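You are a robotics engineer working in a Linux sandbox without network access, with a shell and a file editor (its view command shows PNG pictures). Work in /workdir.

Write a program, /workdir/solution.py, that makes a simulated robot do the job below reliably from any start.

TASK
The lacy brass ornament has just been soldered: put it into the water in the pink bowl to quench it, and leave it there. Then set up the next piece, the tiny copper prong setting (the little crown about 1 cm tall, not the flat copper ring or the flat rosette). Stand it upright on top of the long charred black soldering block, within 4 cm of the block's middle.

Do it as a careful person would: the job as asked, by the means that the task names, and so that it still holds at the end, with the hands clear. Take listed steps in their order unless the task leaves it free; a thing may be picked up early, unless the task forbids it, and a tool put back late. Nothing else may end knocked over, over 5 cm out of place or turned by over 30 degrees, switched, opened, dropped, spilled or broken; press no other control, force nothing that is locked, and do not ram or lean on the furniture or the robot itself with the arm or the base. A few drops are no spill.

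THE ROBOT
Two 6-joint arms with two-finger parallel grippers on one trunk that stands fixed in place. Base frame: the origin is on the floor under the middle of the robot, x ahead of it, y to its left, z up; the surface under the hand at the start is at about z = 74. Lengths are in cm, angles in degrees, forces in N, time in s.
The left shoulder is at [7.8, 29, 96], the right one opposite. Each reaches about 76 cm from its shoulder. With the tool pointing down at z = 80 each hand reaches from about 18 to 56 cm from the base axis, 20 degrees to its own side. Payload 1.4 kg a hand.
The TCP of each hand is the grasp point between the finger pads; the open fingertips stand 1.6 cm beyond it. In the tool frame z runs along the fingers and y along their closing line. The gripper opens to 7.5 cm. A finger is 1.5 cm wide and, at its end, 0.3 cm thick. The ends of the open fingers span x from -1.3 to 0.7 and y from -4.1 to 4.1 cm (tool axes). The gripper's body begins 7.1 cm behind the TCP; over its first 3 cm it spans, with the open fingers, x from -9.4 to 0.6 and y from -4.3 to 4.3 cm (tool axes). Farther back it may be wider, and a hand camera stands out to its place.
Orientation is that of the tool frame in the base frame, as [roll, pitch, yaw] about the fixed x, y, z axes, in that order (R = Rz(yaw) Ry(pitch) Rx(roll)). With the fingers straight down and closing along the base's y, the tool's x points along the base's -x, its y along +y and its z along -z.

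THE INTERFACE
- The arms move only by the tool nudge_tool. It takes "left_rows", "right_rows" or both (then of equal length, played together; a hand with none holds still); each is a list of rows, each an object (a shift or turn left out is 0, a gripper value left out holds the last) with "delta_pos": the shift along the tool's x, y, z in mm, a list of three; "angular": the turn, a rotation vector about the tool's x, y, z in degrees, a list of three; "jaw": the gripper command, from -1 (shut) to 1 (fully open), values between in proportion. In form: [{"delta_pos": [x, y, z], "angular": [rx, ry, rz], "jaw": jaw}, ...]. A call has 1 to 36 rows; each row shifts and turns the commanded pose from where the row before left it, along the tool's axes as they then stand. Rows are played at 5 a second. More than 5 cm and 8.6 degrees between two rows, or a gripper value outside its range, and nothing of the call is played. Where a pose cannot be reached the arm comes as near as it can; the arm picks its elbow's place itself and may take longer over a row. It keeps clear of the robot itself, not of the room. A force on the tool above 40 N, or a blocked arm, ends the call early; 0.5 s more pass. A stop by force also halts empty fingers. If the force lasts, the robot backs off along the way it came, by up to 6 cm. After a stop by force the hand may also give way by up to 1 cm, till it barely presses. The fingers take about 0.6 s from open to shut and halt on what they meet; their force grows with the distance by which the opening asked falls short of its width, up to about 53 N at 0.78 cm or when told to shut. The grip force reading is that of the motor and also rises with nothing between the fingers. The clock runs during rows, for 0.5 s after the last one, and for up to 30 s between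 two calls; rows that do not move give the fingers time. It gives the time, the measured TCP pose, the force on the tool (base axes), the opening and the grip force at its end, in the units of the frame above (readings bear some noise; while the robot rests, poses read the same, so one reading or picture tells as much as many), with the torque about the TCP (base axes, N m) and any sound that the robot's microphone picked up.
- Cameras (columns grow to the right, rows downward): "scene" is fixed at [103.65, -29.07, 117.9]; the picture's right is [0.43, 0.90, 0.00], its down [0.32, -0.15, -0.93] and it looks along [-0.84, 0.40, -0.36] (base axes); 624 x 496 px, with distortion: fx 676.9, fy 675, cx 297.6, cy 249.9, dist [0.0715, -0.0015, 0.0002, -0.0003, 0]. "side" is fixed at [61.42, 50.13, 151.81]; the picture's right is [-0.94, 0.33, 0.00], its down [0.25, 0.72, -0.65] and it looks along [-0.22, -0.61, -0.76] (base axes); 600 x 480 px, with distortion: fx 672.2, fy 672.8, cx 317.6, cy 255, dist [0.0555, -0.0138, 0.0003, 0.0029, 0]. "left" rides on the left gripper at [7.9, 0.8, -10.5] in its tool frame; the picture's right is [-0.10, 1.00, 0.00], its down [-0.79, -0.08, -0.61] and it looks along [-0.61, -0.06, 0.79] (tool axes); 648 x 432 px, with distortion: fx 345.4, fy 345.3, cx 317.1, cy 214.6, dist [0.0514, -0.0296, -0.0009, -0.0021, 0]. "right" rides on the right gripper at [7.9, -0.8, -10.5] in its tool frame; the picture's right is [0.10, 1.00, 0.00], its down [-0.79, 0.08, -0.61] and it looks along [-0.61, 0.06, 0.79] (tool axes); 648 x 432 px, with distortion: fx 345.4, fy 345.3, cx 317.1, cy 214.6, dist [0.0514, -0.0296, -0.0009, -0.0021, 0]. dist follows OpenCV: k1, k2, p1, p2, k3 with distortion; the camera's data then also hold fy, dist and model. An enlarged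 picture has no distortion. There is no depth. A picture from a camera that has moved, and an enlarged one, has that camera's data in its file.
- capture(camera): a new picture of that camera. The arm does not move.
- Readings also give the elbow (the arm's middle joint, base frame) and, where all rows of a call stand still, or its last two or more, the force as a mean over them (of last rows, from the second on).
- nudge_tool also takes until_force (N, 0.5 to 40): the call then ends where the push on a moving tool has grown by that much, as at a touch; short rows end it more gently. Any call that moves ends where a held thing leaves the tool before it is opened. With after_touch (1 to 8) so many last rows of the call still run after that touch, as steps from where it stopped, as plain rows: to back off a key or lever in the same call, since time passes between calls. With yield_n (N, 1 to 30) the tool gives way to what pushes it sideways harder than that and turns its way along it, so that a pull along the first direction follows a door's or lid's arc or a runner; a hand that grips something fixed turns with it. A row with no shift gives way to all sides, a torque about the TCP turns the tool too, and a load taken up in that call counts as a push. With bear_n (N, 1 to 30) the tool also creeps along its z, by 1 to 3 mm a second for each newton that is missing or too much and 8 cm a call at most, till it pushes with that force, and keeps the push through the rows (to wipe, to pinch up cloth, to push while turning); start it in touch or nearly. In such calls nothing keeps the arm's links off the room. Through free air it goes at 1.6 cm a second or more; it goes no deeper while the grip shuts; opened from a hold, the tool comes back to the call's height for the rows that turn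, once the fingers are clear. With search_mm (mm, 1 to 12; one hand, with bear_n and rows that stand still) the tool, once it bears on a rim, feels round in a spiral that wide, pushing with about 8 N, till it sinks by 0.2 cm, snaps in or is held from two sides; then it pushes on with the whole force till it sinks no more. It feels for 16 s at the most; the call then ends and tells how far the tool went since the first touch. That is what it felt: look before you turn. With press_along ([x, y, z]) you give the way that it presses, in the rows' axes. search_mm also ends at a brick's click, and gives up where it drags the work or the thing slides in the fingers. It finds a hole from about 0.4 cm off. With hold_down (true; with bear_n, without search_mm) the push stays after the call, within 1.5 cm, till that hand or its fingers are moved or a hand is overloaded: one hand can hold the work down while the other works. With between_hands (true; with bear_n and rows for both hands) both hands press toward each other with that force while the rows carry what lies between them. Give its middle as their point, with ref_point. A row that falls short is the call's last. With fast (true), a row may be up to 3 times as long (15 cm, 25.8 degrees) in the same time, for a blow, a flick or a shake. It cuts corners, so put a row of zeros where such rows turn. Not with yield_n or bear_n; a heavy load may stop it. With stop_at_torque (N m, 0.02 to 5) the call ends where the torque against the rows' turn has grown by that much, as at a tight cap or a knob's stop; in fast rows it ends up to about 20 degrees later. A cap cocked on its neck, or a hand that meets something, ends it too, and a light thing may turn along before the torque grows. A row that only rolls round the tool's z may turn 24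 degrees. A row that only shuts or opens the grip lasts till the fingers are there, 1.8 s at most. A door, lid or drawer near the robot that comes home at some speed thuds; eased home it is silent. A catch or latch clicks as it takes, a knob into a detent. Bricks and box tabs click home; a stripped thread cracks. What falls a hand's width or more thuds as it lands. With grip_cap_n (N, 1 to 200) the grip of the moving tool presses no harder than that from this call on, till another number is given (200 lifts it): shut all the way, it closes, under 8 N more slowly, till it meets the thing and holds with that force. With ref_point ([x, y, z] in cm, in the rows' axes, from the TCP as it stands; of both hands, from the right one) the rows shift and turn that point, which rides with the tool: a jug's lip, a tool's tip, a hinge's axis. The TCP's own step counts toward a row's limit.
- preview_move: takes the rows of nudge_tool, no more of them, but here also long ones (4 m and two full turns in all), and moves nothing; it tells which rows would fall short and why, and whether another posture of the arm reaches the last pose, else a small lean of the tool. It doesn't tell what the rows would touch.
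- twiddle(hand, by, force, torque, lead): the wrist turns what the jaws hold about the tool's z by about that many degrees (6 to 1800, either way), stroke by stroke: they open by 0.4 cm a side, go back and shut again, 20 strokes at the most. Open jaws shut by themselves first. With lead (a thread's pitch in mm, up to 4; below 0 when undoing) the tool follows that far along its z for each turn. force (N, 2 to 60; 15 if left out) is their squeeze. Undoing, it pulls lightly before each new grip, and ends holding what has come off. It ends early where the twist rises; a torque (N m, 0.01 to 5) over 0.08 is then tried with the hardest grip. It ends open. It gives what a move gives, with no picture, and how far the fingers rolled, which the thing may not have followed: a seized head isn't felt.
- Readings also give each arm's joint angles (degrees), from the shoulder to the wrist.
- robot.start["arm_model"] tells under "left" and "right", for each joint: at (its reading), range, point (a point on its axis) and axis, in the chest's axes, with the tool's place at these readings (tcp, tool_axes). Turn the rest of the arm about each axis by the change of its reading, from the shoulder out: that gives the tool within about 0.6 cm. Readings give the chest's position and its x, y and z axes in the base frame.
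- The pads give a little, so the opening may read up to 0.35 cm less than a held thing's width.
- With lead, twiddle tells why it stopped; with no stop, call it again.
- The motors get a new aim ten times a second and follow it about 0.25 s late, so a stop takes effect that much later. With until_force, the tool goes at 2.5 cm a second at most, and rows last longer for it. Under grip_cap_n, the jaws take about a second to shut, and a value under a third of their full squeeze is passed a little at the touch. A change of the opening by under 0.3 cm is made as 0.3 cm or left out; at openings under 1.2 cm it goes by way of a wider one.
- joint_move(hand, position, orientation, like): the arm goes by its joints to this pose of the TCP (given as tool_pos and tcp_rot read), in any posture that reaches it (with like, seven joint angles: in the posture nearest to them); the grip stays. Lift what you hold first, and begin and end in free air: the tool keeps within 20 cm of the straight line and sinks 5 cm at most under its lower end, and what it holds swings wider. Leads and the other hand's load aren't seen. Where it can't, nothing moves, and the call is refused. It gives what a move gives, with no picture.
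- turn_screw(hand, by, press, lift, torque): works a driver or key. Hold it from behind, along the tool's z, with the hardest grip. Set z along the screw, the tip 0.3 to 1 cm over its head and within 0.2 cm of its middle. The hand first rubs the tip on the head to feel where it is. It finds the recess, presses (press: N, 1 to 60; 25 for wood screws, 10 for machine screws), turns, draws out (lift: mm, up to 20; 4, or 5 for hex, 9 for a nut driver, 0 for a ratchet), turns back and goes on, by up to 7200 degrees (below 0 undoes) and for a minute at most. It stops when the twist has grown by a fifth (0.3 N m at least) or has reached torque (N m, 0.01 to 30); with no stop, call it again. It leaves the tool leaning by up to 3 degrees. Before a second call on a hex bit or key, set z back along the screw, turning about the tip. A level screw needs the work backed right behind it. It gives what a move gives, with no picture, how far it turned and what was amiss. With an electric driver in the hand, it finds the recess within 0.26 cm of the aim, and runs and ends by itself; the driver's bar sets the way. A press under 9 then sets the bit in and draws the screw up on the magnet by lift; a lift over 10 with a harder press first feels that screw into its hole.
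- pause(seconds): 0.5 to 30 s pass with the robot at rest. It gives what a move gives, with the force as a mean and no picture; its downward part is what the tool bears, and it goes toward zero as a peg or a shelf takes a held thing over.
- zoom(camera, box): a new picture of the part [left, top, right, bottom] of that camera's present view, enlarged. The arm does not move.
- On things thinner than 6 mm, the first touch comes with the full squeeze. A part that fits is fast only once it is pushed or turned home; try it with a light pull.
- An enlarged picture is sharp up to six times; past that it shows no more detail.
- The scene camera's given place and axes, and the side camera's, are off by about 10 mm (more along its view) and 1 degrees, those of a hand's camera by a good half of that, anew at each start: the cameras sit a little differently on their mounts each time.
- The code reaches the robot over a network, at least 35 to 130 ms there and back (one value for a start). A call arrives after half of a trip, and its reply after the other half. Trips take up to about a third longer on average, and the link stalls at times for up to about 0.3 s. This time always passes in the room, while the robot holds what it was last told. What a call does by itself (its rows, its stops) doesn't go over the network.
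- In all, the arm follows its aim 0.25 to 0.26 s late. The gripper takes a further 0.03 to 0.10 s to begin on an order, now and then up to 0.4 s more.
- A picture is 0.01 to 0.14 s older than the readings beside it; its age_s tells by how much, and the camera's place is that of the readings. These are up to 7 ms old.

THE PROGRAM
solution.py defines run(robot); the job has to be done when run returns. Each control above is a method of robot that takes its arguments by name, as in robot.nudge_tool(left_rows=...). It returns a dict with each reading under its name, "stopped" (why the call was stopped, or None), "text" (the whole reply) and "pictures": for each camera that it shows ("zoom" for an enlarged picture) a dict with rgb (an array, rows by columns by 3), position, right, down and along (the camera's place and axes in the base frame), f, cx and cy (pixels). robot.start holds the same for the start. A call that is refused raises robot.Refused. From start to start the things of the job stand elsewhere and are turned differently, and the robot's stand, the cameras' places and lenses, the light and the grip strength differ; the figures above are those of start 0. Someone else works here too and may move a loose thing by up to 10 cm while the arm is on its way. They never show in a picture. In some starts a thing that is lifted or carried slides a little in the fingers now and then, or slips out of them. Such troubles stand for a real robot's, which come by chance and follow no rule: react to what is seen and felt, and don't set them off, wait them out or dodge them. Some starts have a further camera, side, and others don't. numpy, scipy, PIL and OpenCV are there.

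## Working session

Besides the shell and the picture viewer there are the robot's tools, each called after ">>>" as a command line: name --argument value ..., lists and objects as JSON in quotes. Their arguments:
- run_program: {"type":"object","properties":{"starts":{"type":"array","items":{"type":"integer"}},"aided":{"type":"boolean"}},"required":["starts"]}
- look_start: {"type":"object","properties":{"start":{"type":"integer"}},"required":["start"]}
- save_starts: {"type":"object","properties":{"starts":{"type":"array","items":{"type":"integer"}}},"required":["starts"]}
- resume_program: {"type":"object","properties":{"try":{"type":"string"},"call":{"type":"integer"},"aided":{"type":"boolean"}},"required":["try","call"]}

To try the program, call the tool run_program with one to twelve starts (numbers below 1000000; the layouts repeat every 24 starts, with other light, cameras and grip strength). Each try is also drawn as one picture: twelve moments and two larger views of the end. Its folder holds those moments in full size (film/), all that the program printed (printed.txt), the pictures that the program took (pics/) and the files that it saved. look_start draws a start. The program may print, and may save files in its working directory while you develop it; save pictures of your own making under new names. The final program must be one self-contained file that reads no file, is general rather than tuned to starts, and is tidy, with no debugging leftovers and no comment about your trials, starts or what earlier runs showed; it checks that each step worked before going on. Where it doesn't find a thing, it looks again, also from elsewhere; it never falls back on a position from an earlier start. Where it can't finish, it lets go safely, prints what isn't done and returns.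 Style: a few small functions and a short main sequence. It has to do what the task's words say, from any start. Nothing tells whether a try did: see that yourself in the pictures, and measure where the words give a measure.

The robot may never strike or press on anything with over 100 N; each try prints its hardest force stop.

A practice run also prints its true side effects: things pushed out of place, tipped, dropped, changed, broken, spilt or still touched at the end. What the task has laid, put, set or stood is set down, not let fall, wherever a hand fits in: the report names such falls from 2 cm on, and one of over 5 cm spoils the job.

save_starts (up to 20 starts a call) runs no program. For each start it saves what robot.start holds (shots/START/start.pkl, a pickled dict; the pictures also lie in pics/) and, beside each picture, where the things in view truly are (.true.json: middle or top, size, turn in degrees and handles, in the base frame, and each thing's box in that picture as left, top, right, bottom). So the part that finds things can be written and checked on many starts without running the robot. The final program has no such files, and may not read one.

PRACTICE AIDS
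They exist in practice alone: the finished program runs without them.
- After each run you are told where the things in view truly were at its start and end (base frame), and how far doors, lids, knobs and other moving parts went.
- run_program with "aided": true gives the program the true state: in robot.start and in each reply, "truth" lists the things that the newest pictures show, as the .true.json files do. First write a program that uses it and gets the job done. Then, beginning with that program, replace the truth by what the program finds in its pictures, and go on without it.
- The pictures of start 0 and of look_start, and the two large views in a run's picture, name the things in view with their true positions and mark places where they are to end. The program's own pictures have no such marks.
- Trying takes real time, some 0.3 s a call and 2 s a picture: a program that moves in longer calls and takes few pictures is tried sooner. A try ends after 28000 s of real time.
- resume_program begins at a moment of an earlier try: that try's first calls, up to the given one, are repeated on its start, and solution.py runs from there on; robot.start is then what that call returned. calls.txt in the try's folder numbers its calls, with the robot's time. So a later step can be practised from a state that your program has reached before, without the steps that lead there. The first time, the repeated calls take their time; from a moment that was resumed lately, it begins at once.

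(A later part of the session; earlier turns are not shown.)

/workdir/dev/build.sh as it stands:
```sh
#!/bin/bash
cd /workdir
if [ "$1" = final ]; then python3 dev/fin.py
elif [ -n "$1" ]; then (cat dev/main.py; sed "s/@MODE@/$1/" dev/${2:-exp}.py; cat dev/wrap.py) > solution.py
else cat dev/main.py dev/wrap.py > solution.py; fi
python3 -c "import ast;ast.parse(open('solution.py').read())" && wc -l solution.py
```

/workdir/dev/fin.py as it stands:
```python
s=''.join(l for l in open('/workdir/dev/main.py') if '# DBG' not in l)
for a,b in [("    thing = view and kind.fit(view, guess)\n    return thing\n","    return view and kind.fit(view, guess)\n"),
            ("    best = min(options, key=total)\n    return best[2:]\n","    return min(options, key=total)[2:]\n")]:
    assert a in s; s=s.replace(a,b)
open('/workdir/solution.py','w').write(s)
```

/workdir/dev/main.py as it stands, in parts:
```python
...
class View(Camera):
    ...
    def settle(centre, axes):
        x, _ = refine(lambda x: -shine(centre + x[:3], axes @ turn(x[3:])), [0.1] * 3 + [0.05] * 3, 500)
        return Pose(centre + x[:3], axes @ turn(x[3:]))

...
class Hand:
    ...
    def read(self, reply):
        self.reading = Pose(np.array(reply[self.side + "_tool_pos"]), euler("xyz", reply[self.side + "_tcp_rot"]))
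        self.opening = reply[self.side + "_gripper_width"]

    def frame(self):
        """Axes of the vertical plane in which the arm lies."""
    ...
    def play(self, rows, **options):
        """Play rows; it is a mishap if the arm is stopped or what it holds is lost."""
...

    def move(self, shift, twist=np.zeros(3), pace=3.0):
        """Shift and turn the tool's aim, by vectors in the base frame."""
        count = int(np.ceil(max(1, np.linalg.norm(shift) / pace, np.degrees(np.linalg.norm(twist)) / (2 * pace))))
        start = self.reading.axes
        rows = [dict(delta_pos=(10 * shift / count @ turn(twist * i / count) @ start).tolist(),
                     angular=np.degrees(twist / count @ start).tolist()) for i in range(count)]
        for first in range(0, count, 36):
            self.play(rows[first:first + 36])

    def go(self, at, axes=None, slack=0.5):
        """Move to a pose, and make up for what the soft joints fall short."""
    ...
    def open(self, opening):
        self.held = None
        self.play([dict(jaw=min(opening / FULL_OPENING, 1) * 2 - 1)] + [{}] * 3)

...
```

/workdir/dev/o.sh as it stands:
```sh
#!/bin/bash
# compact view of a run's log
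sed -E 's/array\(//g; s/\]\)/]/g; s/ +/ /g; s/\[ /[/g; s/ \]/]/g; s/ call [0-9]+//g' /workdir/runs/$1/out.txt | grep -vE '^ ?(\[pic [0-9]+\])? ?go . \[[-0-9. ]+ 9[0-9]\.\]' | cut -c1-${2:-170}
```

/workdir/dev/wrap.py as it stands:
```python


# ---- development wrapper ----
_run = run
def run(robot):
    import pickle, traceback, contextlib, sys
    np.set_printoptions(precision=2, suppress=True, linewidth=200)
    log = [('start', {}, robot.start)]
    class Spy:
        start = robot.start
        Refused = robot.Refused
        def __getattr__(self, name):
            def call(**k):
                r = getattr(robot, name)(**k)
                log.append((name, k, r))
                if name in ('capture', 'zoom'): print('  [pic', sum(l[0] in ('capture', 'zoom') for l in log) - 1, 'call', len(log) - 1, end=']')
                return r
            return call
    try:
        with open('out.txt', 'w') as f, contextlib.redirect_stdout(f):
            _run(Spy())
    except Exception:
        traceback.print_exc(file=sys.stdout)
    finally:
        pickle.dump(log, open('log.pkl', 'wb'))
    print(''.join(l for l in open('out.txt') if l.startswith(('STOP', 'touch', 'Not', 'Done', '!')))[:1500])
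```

```bash
cd /workdir; python3 - <<'E'
import pickle, numpy as np
np.set_printoptions(precision=2, suppress=True, linewidth=200)
log=pickle.load(open('runs/033_start115/log.pkl','rb'))
for i,(n,k,r) in enumerate(log):
    if n=='nudge_tool' and 'left_rows' in k and r['left_joint angles'][3]<50:
        rows=k['left_rows']
        d=np.sum([x.get('delta_pos',[0,0,0]) for x in rows],0)/10
        print(i,len(rows),d,np.array(r['left_tool_pos']),np.array(r['left_tcp_rot']),r['left_joint angles'][3],r['stopped'],round(r['clock'],1))
    elif n in('capture','zoom') : print(i,n, np.array(list(r['pictures'].values())[0]['position']))
E
```

```text
1 capture [47.76  5.32 84.59]
2 capture [ 20.46 -34.14 108.89]
3 2 [-2.35  0.21 -4.49] [58.16  9.97 82.32] [ 175.6   26.2 -157.5] 21.6 None 109.4
4 1 [-0.95 -0.31 -1.18] [58.93  9.66 84.19] [ 177.6   28.2 -156.5] 19.0 None 110.2
9 capture [ 20.26  17.08 109.04]
11 capture [ 20.15   5.04 108.45]
13 capture [ 27.06   6.34 104.53]
15 capture [ 28.13  17.79 104.78]
17 capture [ 24.79  11.23 106.97]
18 capture [ 24.82  11.2  107.09]
19 zoom [ 24.82  11.2  107.09]
20 zoom [ 24.83  11.2  107.09]
22 zoom [52.82 12.34 85.6 ]
24 2 [ 0.23 -0.66  0.02] [65.37  8.65 83.11] [179.5  42.5 175.3] 48.8 None 139.8
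25 zoom [52.58 10.48 85.41]
26 2 [ 0.94 -0.55  5.3 ] [67.49  8.05 77.46] [178.4  40.7 174.9] 17.5 None 142.1
27 1 [-1.01 -0.03 -0.29] [68.14  7.86 78.43] [178.8  42.6 175.3] 16.3 None 142.9
28 zoom [55.53  9.46 81.09]
29 2 [3.15 0.62 1.7 ] [67.24  8.4  75.49] [178.9  42.8 175.5] 39.0 None 145.5
30 1 [0.37 0.15 0.12] [67.13  8.57 75.53] [178.8  42.3 175.5] 38.6 None 146.3
31 1 [0.28 0.02 0.19] [67.1   8.61 75.44] [178.8  41.9 175.4] 37.7 None 147.1
32 1 [ 0.19 -0.01  0.13] [67.14  8.61 75.49] [178.9  42.  175.4] 38.0 None 147.9
33 1 [ 0.23 -0.01  0.14] [67.2   8.51 75.55] [178.9  42.4 175.4] 38.2 None 148.8
34 zoom [54.4  10.22 77.89]
35 4 [0. 0. 0.] [67.08  8.56 75.18] [178.9  42.3 175.4] 39.4 None 151.7
36 3 [-5.9   0.12 -6.48] [66.85  8.65 82.04] [178.3  41.  174.9] 29.7 None 152.9
37 1 [-1.14 -0.02 -1.03] [67.06  8.63 83.82] [178.8  42.1 175.3] 29.4 None 153.7
40 capture [ 20.81  17.   109.33]
42 capture [ 20.29   4.73 109.05]
44 capture [ 27.26   6.01 104.93]
46 capture [ 28.62  17.44 105.27]
48 capture [ 25.2   11.21 107.48]
49 capture [ 25.2   11.2  107.49]
50 zoom [ 25.2   11.2  107.49]
51 zoom [ 25.21  11.19 107.49]
52 12 [-24.36   1.88  24.41] [65.39  9.2  83.04] [178.2  41.3 168.5] 48.6 None 178.5
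53 zoom [52.89 12.29 85.61]
54 4 [0. 0. 0.] [65.69  9.12 83.09] [178.3  42.3 168.3] 49.2 None 181.6
55 zoom [53.16 12.29 85.45]
56 2 [ 0.98 -0.37  5.27] [67.75  8.42 77.33] [179.1  39.9 167.6] 19.0 None 183.8
57 1 [-1.02  0.03 -0.39] [68.43  8.34 78.22] [179.2  41.7 167.4] 17.3 None 184.6
58 zoom [56.17 11.75 80.83]
59 4 [0. 0. 0.] [68.31  8.37 77.8 ] [179.2  41.8 167.4] 24.0 None 187.6
60 3 [-4.1   0.06 -4.58] [68.43  8.36 81.28] [179.3  42.4 167.5] 18.5 None 188.6
61 1 [-1.37  0.01 -1.64] [68.21  8.47 82.36] [179.3  42.4 167.5] 21.5 None 189.4
62 1 [-0.81 -0.04 -0.77] [68.15  8.47 82.62] [179.3  42.5 167.5] 23.9 None 190.2
63 1 [-0.62 -0.03 -0.52] [68.31  8.47 83.93] [179.3  43.  167.5] 17.5 None 191.0
66 capture [ 20.93  17.09 108.99]
68 capture [ 20.46   4.78 109.02]
70 capture [ 27.16   6.03 104.93]
72 capture [ 28.5   17.65 105.28]
74 capture [ 25.33  10.87 107.49]
75 capture [ 25.34  10.85 107.5 ]
76 zoom [ 25.34  10.85 107.5 ]
77 zoom [ 25.35  10.85 107.5 ]
78 12 [-24.14   0.68  24.36] [65.13  8.91 83.02] [179.1  41.6 172.7] 49.6 None 214.2
79 zoom [52.44 11.21 85.5 ]
80 4 [0. 0. 0.] [65.35  8.95 83.16] [179.   42.3 172.7] 49.7 None 217.4
81 zoom [52.62 11.23 85.51]
82 2 [ 0.8  -0.37  5.49] [68.2   8.52 78.05] [179.1  41.4 171.9] 16.4 None 220.0
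83 1 [-0.4  -0.17 -0.19] [68.96  8.16 79.92] [179.4  43.9 171.8] 15.6 None 220.8
84 1 [0.96 0.02 0.41] [67.83  8.42 77.27] [178.4  40.4 171. ] 15.5 None 221.7
85 1 [-0.76 -0.02 -0.36] [68.05  8.51 77.55] [178.6  40.9 171.2] 15.3 None 222.5
86 1 [-0.56 -0.1  -0.31] [68.78  8.16 79.47] [179.3  43.3 171.7] 15.5 None 223.3
87 zoom [56.26 10.66 82.02]
88 1 [2.65 0.   1.09] [66.21  8.97 73.2 ] [177.7  37.8 170.9] 32.7 None 225.8
89 2 [-2.76 -0.26 -1.55] [68.5   8.07 78.91] [179.8  44.5 172.2] 32.7 None 227.0
90 1 [1.46 0.1  0.58] [68.08  8.26 78.27] [179.5  43.5 172. ] 34.1 None 227.9
91 1 [0.79 0.01 0.42] [67.89  8.2  77.88] [179.5  43.2 171.9] 35.3 None 229.0
92 1 [0.55 0.06 0.33] [67.7   8.26 77.35] [179.1  42.3 171.6] 34.0 None 229.8
93 zoom [55.02 10.83 79.69]
94 1 [-0.17 -0.28  1.02] [67.45  8.35 74.64] [178.3  39.7 171.1] 20.7 None 231.7
95 1 [-1.72 -0.22 -0.72] [69.45  7.53 78.76] [-179.9   45.4  172.2] 15.6 None 232.7
96 1 [1.52 0.15 0.5 ] [68.09  8.03 76.01] [178.8  41.4 171.4] 17.1 None 233.5
97 1 [-0.46 -0.05 -0.15] [67.95  8.04 75.96] [178.7  41.  171.3] 16.4 None 234.3
98 1 [-0.54 -0.04 -0.13] [68.26  7.95 76.52] [179.   41.9 171.5] 15.0 None 235.1
99 1 [ 0.2  -0.02  0.36] [68.63  7.77 77.15] [179.3  43.  171.7] 16.4 None 235.9
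100 1 [ 0.27 -0.    0.29] [68.49  7.89 75.92] [179.2  42.5 171.6] 15.6 None 236.8
101 1 [ 0.28 -0.01  0.29] [68.38  7.89 75.84] [179.1  42.2 171.6] 14.9 None 237.6
102 1 [ 0.27 -0.    0.3 ] [68.5   7.81 75.6 ] [179.2  42.5 171.6] 13.5 None 238.4
103 1 [0.28 0.02 0.28] [68.52  7.81 75.27] [179.2  42.6 171.6] 15.5 None 239.2
104 1 [0.29 0.02 0.28] [68.45  7.81 75.05] [179.1  42.4 171.6] 14.9 None 240.0
105 1 [0.27 0.03 0.3 ] [68.69  7.74 75.13] [179.4  43.1 171.7] 13.9 None 240.8
106 1 [ 0.27 -0.    0.29] [68.47  7.84 74.48] [179.2  42.5 171.6] 13.4 None 241.6
107 1 [0.27 0.01 0.29] [68.84  7.68 75.13] [179.5  43.5 171.8] 14.5 None 242.5
108 1 [-0.83  0.01 -0.87] [68.83  7.7  75.55] [179.5  43.5 171.9] 15.8 None 243.3
109 zoom [56.01 10.37 77.37]
110 1 [ 0.14  0.48 -2.13] [67.2   8.43 75.42] [179.2  42.4 171.7] 40.3 None 245.2
111 1 [-0.94 -0.01 -0.86] [66.69  8.64 75.58] [179.1  42.  171.7] 43.9 None 246.0
112 1 [-1.02 -0.11 -0.43] [66.91  8.37 76.39] [179.3  42.5 171.5] 43.0 None 246.9
113 1 [-0.44  0.04 -0.1 ] [67.13  8.4  76.69] [179.3  42.9 171.6] 42.6 None 247.7
114 1 [ 0.21 -0.    0.35] [67.24  8.45 76.81] [179.5  43.2 171.7] 42.4 None 248.5
115 1 [ 0.27 -0.    0.29] [67.51  8.37 77.11] [179.7  43.8 171.9] 42.1 None 249.3
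116 1 [ 0.28 -0.    0.29] [67.62  8.33 77.14] [179.7  44.  171.9] 41.9 None 250.2
117 1 [ 0.28 -0.    0.29] [67.82  8.21 77.29] [180.   44.7 172.1] 42.0 None 251.0
118 1 [ 0.28 -0.    0.28] [67.79  8.24 76.8 ] [179.9  44.5 172.1] 41.9 None 251.8
119 1 [0.42 0.03 0.15] [67.89  8.18 76.71] [-179.9   45.2  172.2] 43.0 None 252.6
120 1 [0.28 0.   0.28] [67.82  8.16 76.4 ] [-179.9   45.1  172.1] 43.2 None 253.4
121 1 [0.43 0.06 0.13] [67.54  8.34 75.68] [180.   44.9 172.1] 45.4 None 254.2
122 1 [0.35 0.01 0.22] [67.59  8.29 75.54] [-179.9   45.1  172.2] 45.7 None 255.0
123 1 [0.28 0.   0.28] [67.57  8.25 75.32] [-179.9   45.3  172.2] 46.0 None 255.8
124 1 [0.36 0.04 0.2 ] [67.55  8.32 74.93] [-179.9   45.3  172.2] 46.5 None 256.6
125 1 [0.35 0.01 0.21] [67.53  8.3  74.91] [-179.9   45.4  172.2] 46.9 None 257.4
126 1 [0.28 0.   0.28] [67.49  8.3  74.86] [-179.9   45.4  172.2] 47.0 None 258.4
127 1 [-0.85 -0.   -0.84] [67.49  8.31 74.94] [-179.9   45.5  172.2] 47.3 None 259.2
128 zoom [54.74 10.92 76.55]
129 1 [-1.72 -0.03 -0.56] [67.9   8.21 76.23] [179.9  44.9 172.1] 41.9 None 261.4
130 1 [0.17 0.   0.4 ] [68.2   8.15 76.13] [180.   45.2 172.2] 40.3 None 262.2
131 1 [ 0.28 -0.    0.28] [68.17  8.16 75.75] [179.9  45.  172.2] 39.9 None 263.1
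132 1 [0.25 0.01 0.32] [68.11  8.23 75.32] [179.8  44.7 172.1] 39.7 None 263.9
133 1 [ 0.23 -0.02  0.34] [68.19  8.21 74.95] [179.8  44.7 172.1] 38.7 None 264.7
134 1 [ 0.25 -0.01  0.32] [68.21  8.19 74.92] [179.9  44.8 172.1] 38.5 None 265.5
135 1 [ 0.28 -0.    0.28] [68.42  8.09 74.9 ] [-179.9   45.2  172.2] 37.5 None 266.3
136 1 [0.28 0.   0.28] [68.45  8.09 74.89] [-179.9   45.2  172.3] 37.5 None 267.1
137 1 [0.28 0.   0.28] [68.73  8.   74.95] [-179.8   45.9  172.4] 37.1 None 267.9
138 1 [-0.86 -0.   -0.84] [68.78  7.95 74.98] [-179.7   46.2  172.5] 37.4 None 268.7
139 zoom [56.   10.56 76.39]
140 4 [0. 0. 0.] [68.8   7.98 74.95] [-179.9   46.3  172.4] 37.6 None 273.1
141 2 [0. 0. 0.] [68.8   7.98 74.95] [-179.9   46.3  172.4] 37.6 None 274.2
142 5 [-5.16 -0.01 -4.93] [68.14  8.34 79.68] [179.2  43.7 171.8] 33.2 None 275.8
143 2 [-1.75 -0.2  -0.99] [68.68  7.98 81.73] [-180.    45.4  172.2] 31.4 None 276.8
165 capture [ 20.54  17.04 109.11]
167 capture [ 20.79   4.73 108.94]
169 capture [ 27.26   5.95 105.04]
171 capture [ 28.17  17.64 105.19]
173 capture [ 25.49  10.98 107.66]
174 capture [ 25.5   10.97 107.67]
175 zoom [ 25.5   10.97 107.67]
177 zoom [27.13  8.78 94.79]
180 capture [ 25.67  10.6  107.11]
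181 zoom [ 25.67  10.6  107.11]
```

```bash
cd /workdir; dev/o.sh 033_start115 150 | head -70
```

```text
 [pic 0] [pic 1] go l [59.18 9.92 83.1] err [0.19 -0.02 0.05] 0.7
 [pic 6]survey left [7.52 0.52 -10.25] [-0.01 -3.08 -0.1] 1512 bowl 1.335925 [48.9 -11.97 80.08]
 block 1.0159259 [33.72 2.19 77.4] 100.50000000000001
 [pic 7] [pic 8] crown [0.18 0.38] [-16. -21.]
 seen crown guess [33.72 2.19 77.85] None
 [pic 9] crown [0.92 0.79] [13. -5.]
 seen crown guess [68.5 8.62 74.45] ([69.41, 8.6 , 73.94], [35.69, -1.7 , -22.29], 13, [0., 0., 1.])
 choose 24.6 [348 45] 524.9 crowding 0.0
 go l [66.36 9.25 82.1] err [-0.35 -0.18 0.15] 0.8
 [pic 10] crown [0.94 0.75] [15. -7.]
 seen crown guess [69.41 8.6 73.94] ([68.97, 8.25, 73.95], [2.96, -0.82, -8.3], 14, [0., 0., 1.])
 choose 21.5 [356 45] 522.3 crowding 0.0
 go l [65.87 8.47 82.1] err [0.29 0.12 0.17] 0.8
 [pic 11] crown [0.94 0.76] [15. -6.]
 seen crown guess [68.97 8.25 73.95] ([68.97, 7.88, 73.96], [2.82, -0.7 , -8.31], 14, [0., 0., 1.])
 go l [68.97 7.88 77.71] err [-0.05 -0.07 -0.12] 0.7
 [pic 12] crown [0.94 0.71] [17. -5.]
 seen crown guess [68.97 7.88 73.96] ([67.79, 8.55, 72.16], [-1.13, 0.75, -5.43], 13, [0., 0., 1.])
 go l [67.79 8.55 74.21] err [0.19 -0.1 0.49] 0.6
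 [pic 13] crown [0.92 0.71] [11. -6.]
 seen crown guess [67.79 8.55 72.16] ([69.28, 8.08, 73.77], [1.3 , -0.37, -0.94], 14, [0., 0., 1.])
! the crown has moved
 go l [67.86 8.5 83.1] err [-0.02 0.07 -0.13] 0.7
 [pic 18]survey left [7.52 0.52 -10.26] [-0.02 -3.23 -0.09] 1459 bowl 1.3530257 [48.9 -11.98 80.09]
 block 1.0323526 [33.75 2.07 77.39] 100.50000000000001
 [pic 19] [pic 20] crown [0.17 0.41] [-11. -24.]
 seen crown guess [33.75 2.07 77.84] None
 [pic 21] crown [0.92 0.8] [11. -4.]
 seen crown guess [68.62 8.62 74.45] ([69.51, 8.6 , 73.91], [35.93, -1.79, -22.38], 12, [0., 0., 1.])
 choose 24.3 [348 45] 524.6 crowding 0.01
 go l [66.44 9.26 82.1] err [-0.29 -0.18 0.08] 0.8
 [pic 22] crown [0.94 0.76] [16. -6.]
 seen crown guess [69.51 8.6 73.91] ([69.2 , 8.16, 73.91], [3.05, -0.91, -8.28], 14, [0., 0., 1.])
 choose 25.1 [348 45] 525.5 crowding 0.02
 go l [66.13 8.82 82.1] err [0.33 0.17 0.15] 1
 [pic 23] crown [0.94 0.76] [15. -6.]
 seen crown guess [69.2 8.16 73.91] ([69.16, 8.15, 73.92], [2.7 , -0.83, -8.32], 14, [0., 0., 1.])
 go l [69.16 8.15 77.67] err [0.03 0.03 -0.3] 0.7
 [pic 24] crown [0.4 0.29] [-7. -8.]
 seen crown guess [69.16 8.15 73.92] None
! the crown is gone from its place
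 go l [69.07 8.21 83.1] err [0.02 0.1 -0.] 0.6
 [pic 29]survey left [7.5 0.52 -10.24] [-0.02 -3.06 -0.23] 1422 bowl 1.2861184 [48.9 -11.98 80.09]
 block 1.0233424 [33.64 2.17 77.4] 100.50000000000001
 [pic 30] [pic 31] crown [0.19 0.44] [-24. -13.]
 seen crown guess [33.64 2.17 77.85] None
 [pic 32] crown [0.92 0.81] [12. -4.]
 seen crown guess [68.5 8.62 74.45] ([69.38, 8.67, 73.94], [35.68, -1.51, -22.34], 13, [0., 0., 1.])
 choose 23.1 [352 45] 523.7 crowding 0.0
 go l [66.29 9.1 82.1] err [-0.4 -0.29 0.07] 0.8
 [pic 33] crown [0.93 0.75] [15. -7.]
 seen crown guess [69.38 8.67 73.94] ([69.19, 8.18, 73.92], [3.29, -0.64, -8.24], 14, [0., 0., 1.])
 choose 23.3 [352 45] 523.9 crowding 0.0
 go l [66.09 8.61 82.1] err [0.04 0.24 0.22] 1
 [pic 34] crown [0.94 0.76] [14. -6.]
 seen crown guess [69.19 8.18 73.92] ([69.16, 8.16, 73.95], [3.03, -0.69, -8.36], 14, [0., 0., 1.])
 go l [69.16 8.16 77.7] err [0.41 -0.12 0.94] 0.6
 [pic 35] crown [0.94 0.7] [16. -6.]
 seen crown guess [69.16 8.16 73.95] ([68.39, 8.24, 73.96], [-1.18, 0.19, -4.68], 13, [0., 0., 1.])
 go l [68.39 8.24 76.01] err [0.08 -0.09 0.5] 0.6
 [pic 36] crown [0.93 0.69] [13. -5.]
 seen crown guess [68.39 8.24 73.96] ([69.25, 7.77, 73.81], [0.77, -0.38, -2.69], 14, [0., 0., 1.])
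 go l [69.25 7.77 75.86] err [-0.22 0.07 -0.19] 0.6
 lower [75.67 76.31 75.08 74.99 74.76 74.43 74.21 74.3 73.64 74.3] err [0.37 -0.19 2.36] lag 2.23
 [pic 37] crown [0.92 0.71] [16. -6.]
 seen crown guess [69.25 7.77 73.81] ([68.39, 8.13, 74.13], [-1.23, 0.54, -0.59], 14, [0., 0., 1.])
 go l [68.13 8.26 76.18] err [-0.22 0.03 -0.33] 0.6
 lower [75.85 75.98 76.29 76.32 76.48 75.99 75.91 75.59 74.87 74.73 74.52 74.13 74.11 74.06] err [0.18 -0.08 1.46] lag 3.41
 [pic 38] crown [0.93 0.73] [7. -6.]
 seen crown guess [68.39 8.13 74.13] ([69.23, 7.99, 73.71], [0.92, -0.19, -0.43], 12, [0., 0., 1.])
```

```bash
cd /workdir; cp dev/main.py dev/main_v6.py; python3 - <<'E'
p='dev/main.py'; s=open(p).read()
s=s.replace('''        self.opening = reply[self.side + "_gripper_width"]
''','''        self.opening = reply[self.side + "_gripper_width"]
        self.stretched = reply[self.side + "_joint angles"][3] < 45
''')
s=s.replace('''    def move(self, shift, twist=np.zeros(3), pace=3.0):
''','''    def settle(self):
        """Wait while the tool swings, as it does after a move when the elbow is nearly straight."""
        for _ in range(12 if self.stretched else 0):
            before = self.reading.at
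            self.play([{}] * 2)
            if np.linalg.norm(self.reading.at - before) < 0.05:
                break

    def move(self, shift, twist=np.zeros(3), pace=3.0):
''')
s=s.replace('''            self.play(rows[first:first + 36])
''','''            self.play(rows[first:first + 36])
        self.settle()
''')
open(p,'w').write(s)
E
dev/build.sh crown res
```

```text
951 solution.py
```

>>> resume_program --try "031_start115" --call 81 --aided true

```text
start 115: the program ran to its end; ended at 310 s after 183 calls; force stops 0; side effects: none; picture: runs/034_start115/film.png
truly, at the start (base frame, cm): brass filigree ornament middle [35.4, -9.1, 78.2], turned -90.0 degrees; pink quench bowl middle [49.0, -13.0, 76.8], turned -90.0 degrees; copper prong setting middle [59.0, 9.7, 74.4], turned 22.0 degrees; charred soldering block middle [33.6, 1.8, 76.1], turned -90.0 degrees; round wooden block middle [30.3, -17.5, 78.1], turned -90.0 degrees; flux brush middle [23.7, -11.4, 76.8], turned -91.0 degrees; flux dish middle [23.9, -13.6, 75.5], turned -90.0 degrees; sooted clay tile middle [28.9, 2.4, 74.4], turned -90.0 degrees; copper halo ring middle [23.5, -22.8, 74.1], turned -90.0 degrees; steel binding wire middle [29.0, -26.0, 74.0], turned -90.0 degrees; broken black tile middle [38.7, 4.8, 74.4], turned -90.0 degrees; jump ring middle [31.5, -30.2, 74.0], turned -90.0 degrees; chain nose pliers handle middle [23.4, -31.7, 74.5], turned to 0.0 degrees (shut 0.0, open 35.0); tiny copper rosette middle [43.5, -23.1, 74.1], turned -90.0 degrees; chain nose pliers middle [26.2, -31.6, 74.5], turned -90.0 degrees; bent wire snippet middle [33.9, -32.7, 74.0], turned -90.0 degrees
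truly, at the end (base frame, cm): pink quench bowl middle [49.0, -13.0, 76.8], turned -90.0 degrees; copper prong setting middle [33.4, 1.4, 77.8], turned -46.0 degrees; charred soldering block middle [33.6, 1.6, 76.1], turned -90.0 degrees; broken black tile middle [38.7, 4.8, 74.4], turned -90.0 degrees; solder chip middle [35.1, -3.6, 77.4], turned 21.0 degrees; solder chip middle [35.5, -3.7, 77.4], turned -90.0 degrees; solder chip middle [34.9, -4.1, 77.4], turned 58.0 degrees; sooted clay tile middle [28.9, 2.4, 74.4], turned -90.0 degrees; solder chip middle [35.7, -4.4, 77.4], turned -53.0 degrees; solder chip middle [35.5, -4.6, 77.4], turned -16.0 degrees; chain nose pliers middle [26.2, -31.6, 74.5], turned -90.0 degrees; bent copper strip middle [29.6, -34.9, 74.0], turned -90.0 degrees; chain nose pliers handle middle [23.4, -31.7, 74.5], turned to 0.0 degrees (shut 0.0, open 35.0); jump ring middle [31.5, -30.2, 74.0], turned -90.0 degrees; brass square middle [31.6, -39.4, 74.0], turned -90.0 degrees; bright copper wire middle [31.2, -41.4, 74.2], turned -90.0 degrees
truly, parts that move: chain nose pliers handle turns from 0 (shut) to 35 (open) degrees: 0 at the start, 0 to 0 on the way, 0 at the end; soldering tweezers leaf turns from 0 (shut) to 2 (open) degrees: -0 at the start, -0 to -0 on the way, -0 at the end
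Done: the ornament lies in the water and the crown stands on the block.
```

```bash
cd /workdir; dev/o.sh 034_start115 150 | head -60; python3 - <<'E'
import pickle, numpy as np
np.set_printoptions(precision=2, suppress=True, linewidth=200)
log=pickle.load(open('runs/034_start115/log.pkl','rb'))
for i,(n,k,r) in enumerate(log[:110]):
    if n=='nudge_tool' and 'left_rows' in k and r['left_joint angles'][3]<46:
        rows=k['left_rows']
        d=np.sum([x.get('delta_pos',[0,0,0]) for x in rows],0)/10
        print(i,len(rows),d,np.array(r['left_tool_pos']),r['left_joint angles'][3],r['stopped'],round(r['clock'],1))
E
```

```text
 [pic 0] [pic 1] go l [59.18 9.92 83.1] err [0.18 -0.03 1.27] 0.6
 [pic 6]survey left [7.52 0.52 -10.25] [-0.15 -3.16 -0.21] 1426 bowl 1.3494985 [48.9 -11.97 80.08]
 block 1.0204108 [33.65 2.04 77.39] 100.50000000000001
 [pic 7] [pic 8] crown [0.24 0.35] [-20. -21.]
 seen crown guess [33.65 2.04 77.84] None
 [pic 9] crown [0.92 0.79] [11. -4.]
 seen crown guess [68.38 8.5 74.45] ([69.4 , 8.5 , 73.84], [35.71, -1.89, -22.46], 13, [0., 0., 1.])
 choose 24.5 [348 45] 524.9 crowding 0.09
 go l [66.28 9.17 82.1] err [-0.25 -0.26 0.25] 0.8
 [pic 10] crown [0.93 0.75] [16. -5.]
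 seen crown guess [69.4 8.5 73.84] ([69.2 , 8.12, 73.88], [3.18, -0.78, -8.47], 14, [0., 0., 1.])
 choose 24.8 [348 45] 525.2 crowding 0.04
 go l [66.11 8.78 82.1] err [0.11 0.15 0.31] 1
 [pic 11] crown [0.94 0.75] [14. -6.]
 seen crown guess [69.2 8.12 73.88] ([69.1 , 8.12, 73.97], [2.88, -0.8 , -8.44], 14, [0., 0., 1.])
 go l [69.1 8.12 77.72] err [-0.03 0.05 0.04] 0.6
 [pic 12] crown [0.93 0.68] [13. -5.]
 seen crown guess [69.1 8.12 73.97] ([69.54, 7.97, 73.92], [0.47, -0.21, -3.84], 14, [0., 0., 1.])
 go l [69.54 7.97 75.97] err [-0.52 0.23 -0.27] 0.6
 [pic 13] crown [0.93 0.68] [15. -6.]
 seen crown guess [69.54 7.97 73.92] ([69.3 , 8.03, 73.84], [0.28, -0.17, -1.86], 13, [0., 0., 1.])
 go l [69.3 8.03 75.89] err [-0.28 0.17 -0.19] 1
 lower [75.7 77.21 74.35 74.38 74.34 74.4 74.28] err [-0.28 0.14 2.35] lag 0.98
 [pic 14] crown [0.93 0.71] [13. -5.]
 seen crown guess [69.3 8.03 73.84] ([69.5 , 7.91, 73.83], [0.48, -0.26, -0.91], 13, [0., 0., 1.])
 go l [69.69 7.82 75.88] err [-0.2 0.2 0.51] 0.7
 lower [76.39 76.41 75.94 75.39 74.27 74.27 74.25 74.2 74.18] err [0.12 0. 1.85] lag 0.99
 [pic 15] crown [0.93 0.74] [11. -6.]
 seen crown guess [69.5 7.91 73.83] ([69.43, 7.86, 73.79], [-0.38, 0.04, -0.43], 12, [0., 0., 1.])
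 go l [69.35 7.86 75.84] err [-0.31 0.15 -0.43] 0.7
 lower [75.41 75.52 75.46 74.77 74.42 74.22 74.17 74.2 74.12] err [0.27 -0.12 1.84] lag 1.9
 [pic 16] crown [0.93 0.74] [8. -6.]
 seen crown guess [69.43 7.86 73.79] ([69.34, 7.77, 73.73], [-0.28, 0.03, -0.45], 12, [0., 0., 1.])
 grip 1.08
 go l [69.79 7.61 81.3] err [-0.36 0.1 -0.19] 0.8
 choose 0.0 [-45.33 45.] 0.0 crowding 0.0
 go l [33.65 2.04 81.3] err [0.02 0.05 -0.15] 0.7
 go l [33.65 2.04 79.79] err [-0.12 0.1 -0.09] 0.7
 lower [79.69 79.48 78.98 78.57 78.2 77.72 77.48 77.44 77.4 77.38] err [0.47 -0.47 4.47] lag 1.28
 go l [34.19 1.91 83.1] err [0.03 -0.06 -0.01] 0.6
 [pic 21]survey left [7.52 0.52 -10.27] [-0.08 -3.19 -0.37] 1404 bowl 1.3524284 [48.9 -11.98 80.09]
 block 1.0262221 [33.72 1.9 77.39] 100.50000000000001
 [pic 22] [pic 23] crown [0.9 0.58] [0. -2.]
 seen crown guess [33.72 1.9 77.84] ([33.54, 1.85, 77.58], [-0.1 , -8.51, -18.77], 45, [0., 0., 1.])
 choose 0.3 [316 10] 0.4 crowding 0.0
 go l [33.23 2.15 83.83] err [0.07 -0.23 0.26] 0.8
 [pic 24] crown [0.93 0.68] [1. -3.]
 seen crown guess [33.54 1.85 77.58] ([33.5 , 1.94, 77.69], [0.2 , 0.01, -6.4], 45, [0., 0., 1.])
 [pic 25] [pic 26] crown [0.91 0.58] [0. -2.]
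 seen crown guess [33.5 1.94 77.69] ([33.62, 1.9 , 77.82], [-0.25, -8.2 , -17.21], 45, [0., 0., 1.])
Done: the ornament lies in the water and the crown stands on the block.
3 2 [-2.35  0.21 -4.49] [58.35  9.93 82.8 ] 22.2 None 109.4
4 2 [0. 0. 0.] [58.28  9.85 82.21] 21.7 None 110.5
5 2 [0. 0. 0.] [58.37  9.91 82.28] 21.4 None 111.5
6 2 [0. 0. 0.] [58.37  9.91 82.29] 21.4 None 112.5
7 1 [-0.85 -0.2  -1.25] [59.02  9.61 84.99] 18.7 None 113.4
8 2 [0. 0. 0.] [59.06  9.62 85.04] 18.7 None 114.4
9 2 [0. 0. 0.] [59.06  9.62 85.04] 18.7 None 115.4
10 1 [0.46 0.11 0.47] [58.57  9.83 83.85] 18.1 None 116.2
11 2 [0. 0. 0.] [58.94  9.63 84.77] 17.8 None 117.4
12 2 [0. 0. 0.] [58.94  9.64 84.79] 17.9 None 118.4
13 1 [0.27 0.06 0.3 ] [58.55  9.84 83.31] 20.7 None 119.2
14 2 [0. 0. 0.] [58.54  9.84 83.29] 20.7 None 120.2
15 1 [-0.3  -0.11 -0.43] [59.14  9.52 85.64] 17.4 None 121.2
16 2 [0. 0. 0.] [58.91  9.66 85.4 ] 17.6 None 122.2
17 2 [0. 0. 0.] [58.91  9.66 85.4 ] 17.6 None 123.3
38 2 [ 0.93 -0.3   5.47] [67.82  8.37 77.29] 23.1 None 156.4
39 2 [0. 0. 0.] [67.68  8.42 76.23] 22.1 None 157.4
40 2 [0. 0. 0.] [67.53  8.5  75.94] 22.5 None 158.4
41 2 [0. 0. 0.] [67.54  8.5  75.95] 22.5 None 159.4
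42 1 [-1.84  0.01 -1.2 ] [68.63  8.2  79.44] 23.5 None 160.2
43 2 [0. 0. 0.] [68.58  8.23 79.25] 23.7 None 161.2
44 2 [0. 0. 0.] [68.58  8.23 79.26] 23.7 None 162.2
45 1 [0.45 0.   0.24] [68.66  8.17 79.73] 21.0 None 163.1
46 2 [0. 0. 0.] [68.65  8.18 79.73] 21.0 None 164.1
47 1 [0.62 0.02 0.38] [68.32  8.33 78.65] 23.2 None 165.1
48 2 [0. 0. 0.] [68.3   8.34 78.6 ] 23.2 None 166.1
49 2 [0. 0. 0.] [68.31  8.34 78.61] 23.2 None 167.1
51 1 [ 0.82 -0.13  1.67] [69.27  8.02 78.57] 16.8 None 169.1
52 2 [0. 0. 0.] [68.8   8.16 77.49] 17.0 None 170.1
53 2 [0. 0. 0.] [68.97  8.12 77.79] 16.5 None 171.2
54 2 [0. 0. 0.] [68.97  8.12 77.8 ] 16.5 None 172.2
55 1 [ 0.65 -0.03  0.47] [68.98  8.12 77.8 ] 16.5 None 173.0
56 2 [0. 0. 0.] [68.98  8.12 77.8 ] 16.5 None 174.0
57 1 [ 0.57 -0.03  0.41] [67.63  8.65 74.55] 19.7 None 174.8
58 2 [0. 0. 0.] [68.01  8.46 74.81] 19.1 None 175.8
59 2 [0. 0. 0.] [68.28  8.38 75.2 ] 19.3 None 176.8
60 2 [0. 0. 0.] [68.28  8.37 75.2 ] 19.3 None 177.8
61 1 [-0.88 -0.07 -0.52] [68.28  8.37 75.2 ] 19.4 None 178.6
62 2 [0. 0. 0.] [68.28  8.38 75.2 ] 19.4 None 179.6
63 1 [-0.88 -0.07 -0.52] [68.24  8.41 76.5 ] 18.7 None 180.7
64 2 [0. 0. 0.] [68.26  8.36 76.54] 18.3 None 181.7
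65 2 [0. 0. 0.] [68.27  8.36 76.56] 18.3 None 182.7
67 1 [ 0.17 -0.05  0.38] [69.29  7.95 78.62] 17.2 None 184.9
68 2 [0. 0. 0.] [68.96  8.09 78.03] 17.2 None 185.9
69 2 [0. 0. 0.] [68.96  8.08 78.04] 17.2 None 186.9
70 1 [ 0.27 -0.    0.29] [67.93  8.48 75.02] 17.5 None 187.7
71 2 [0. 0. 0.] [68.1   8.39 75.2 ] 18.2 None 188.7
72 2 [0. 0. 0.] [68.11  8.39 75.22] 18.2 None 189.7
73 1 [ 0.12 -0.05  0.43] [68.12  8.39 75.23] 18.2 None 190.5
74 2 [0. 0. 0.] [68.12  8.38 75.24] 18.2 None 191.5
75 1 [ 0.26 -0.01  0.3 ] [68.23  8.39 75.16] 18.2 None 192.3
76 2 [0. 0. 0.] [68.25  8.38 75.2 ] 18.2 None 193.4
77 1 [ 0.26 -0.01  0.3 ] [68.27  8.37 75.24] 18.4 None 194.2
78 2 [0. 0. 0.] [68.28  8.36 75.26] 18.4 None 195.2
79 1 [ 0.26 -0.    0.3 ] [68.54  8.33 75.1 ] 18.7 None 196.0
80 2 [0. 0. 0.] [68.54  8.3  75.13] 18.7 None 197.0
81 1 [-0.8   0.01 -0.89] [68.25  8.33 75.58] 19.1 None 197.8
82 2 [0. 0. 0.] [68.27  8.33 75.6 ] 19.1 None 198.8
84 1 [-1.3  -0.2  -0.38] [68.27  8.33 75.63] 19.1 None 200.8
85 2 [0. 0. 0.] [68.29  8.33 75.66] 19.0 None 201.8
86 1 [-0.99 -0.16 -0.28] [68.5   8.37 76.43] 18.5 None 202.7
87 2 [0. 0. 0.] [68.72  8.18 77.22] 18.2 None 203.7
88 2 [0. 0. 0.] [68.72  8.18 77.23] 18.2 None 204.7
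89 1 [ 0.2  -0.06  0.36] [69.09  7.94 77.71] 16.9 None 205.7
90 2 [0. 0. 0.] [68.86  8.06 77.23] 16.8 None 206.8
91 2 [0. 0. 0.] [68.86  8.06 77.24] 16.8 None 207.8
92 1 [ 0.27 -0.    0.29] [68.79  8.04 76.82] 14.8 None 208.6
93 2 [0. 0. 0.] [68.8   8.08 76.79] 16.1 None 209.6
94 2 [0. 0. 0.] [68.8   8.08 76.78] 16.1 None 210.6
95 1 [ 0.23 -0.03  0.33] [68.62  8.15 76.09] 15.5 None 211.4
96 2 [0. 0. 0.] [68.75  8.12 76.24] 15.2 None 212.4
97 2 [0. 0. 0.] [68.75  8.12 76.23] 15.2 None 213.4
98 1 [ 0.21 -0.04  0.35] [68.33  8.22 74.95] 15.3 None 214.2
99 2 [0. 0. 0.] [68.5   8.16 75.12] 15.2 None 215.2
100 2 [0. 0. 0.] [68.5   8.16 75.12] 15.3 None 216.2
101 1 [ 0.13 -0.04  0.42] [68.5   8.16 75.12] 15.3 None 217.1
102 2 [0. 0. 0.] [68.5   8.16 75.12] 15.3 None 218.1
103 1 [ 0.27 -0.    0.3 ] [68.2   8.28 73.89] 18.0 None 218.9
104 2 [0. 0. 0.] [69.    7.99 75.08] 18.0 None 219.9
105 2 [0. 0. 0.] [69.    7.99 75.08] 18.0 None 220.9
106 1 [ 0.27 -0.    0.29] [69.    7.97 74.99] 18.2 None 221.7
107 2 [0. 0. 0.] [69.02  7.98 75.03] 18.2 None 222.7
108 1 [ 0.27 -0.    0.29] [69.1   7.97 75.02] 19.7 None 223.5
109 2 [0. 0. 0.] [69.09  7.97 75.  ] 19.8 None 224.5
```

```bash
cd /workdir; dev/build.sh final; cp solution.py dev/final_v3.py; diff dev/final_v2.py dev/final_v3.py; awk 'length>120' solution.py | wc -l; grep -n "DBG\|truth\|open(" solution.py
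```

```text
895 solution.py
515a516
>         self.stretched = reply[self.side + "_joint angles"][3] < 45
551a553,560
>     def settle(self):
>         """Wait while the tool swings, as it does after a move when the elbow is nearly straight."""
>         for _ in range(12 if self.stretched else 0):
>             before = self.reading.at
>             self.play([{}] * 2)
>             if np.linalg.norm(self.reading.at - before) < 0.05:
>                 break
> 
559a569
>         self.settle()
0
599:    def open(self, opening):
608:        self.open(self.opening + 1.8)
664:            hand.open(FULL_OPENING)
793:    hand.open(kind.opening)
```

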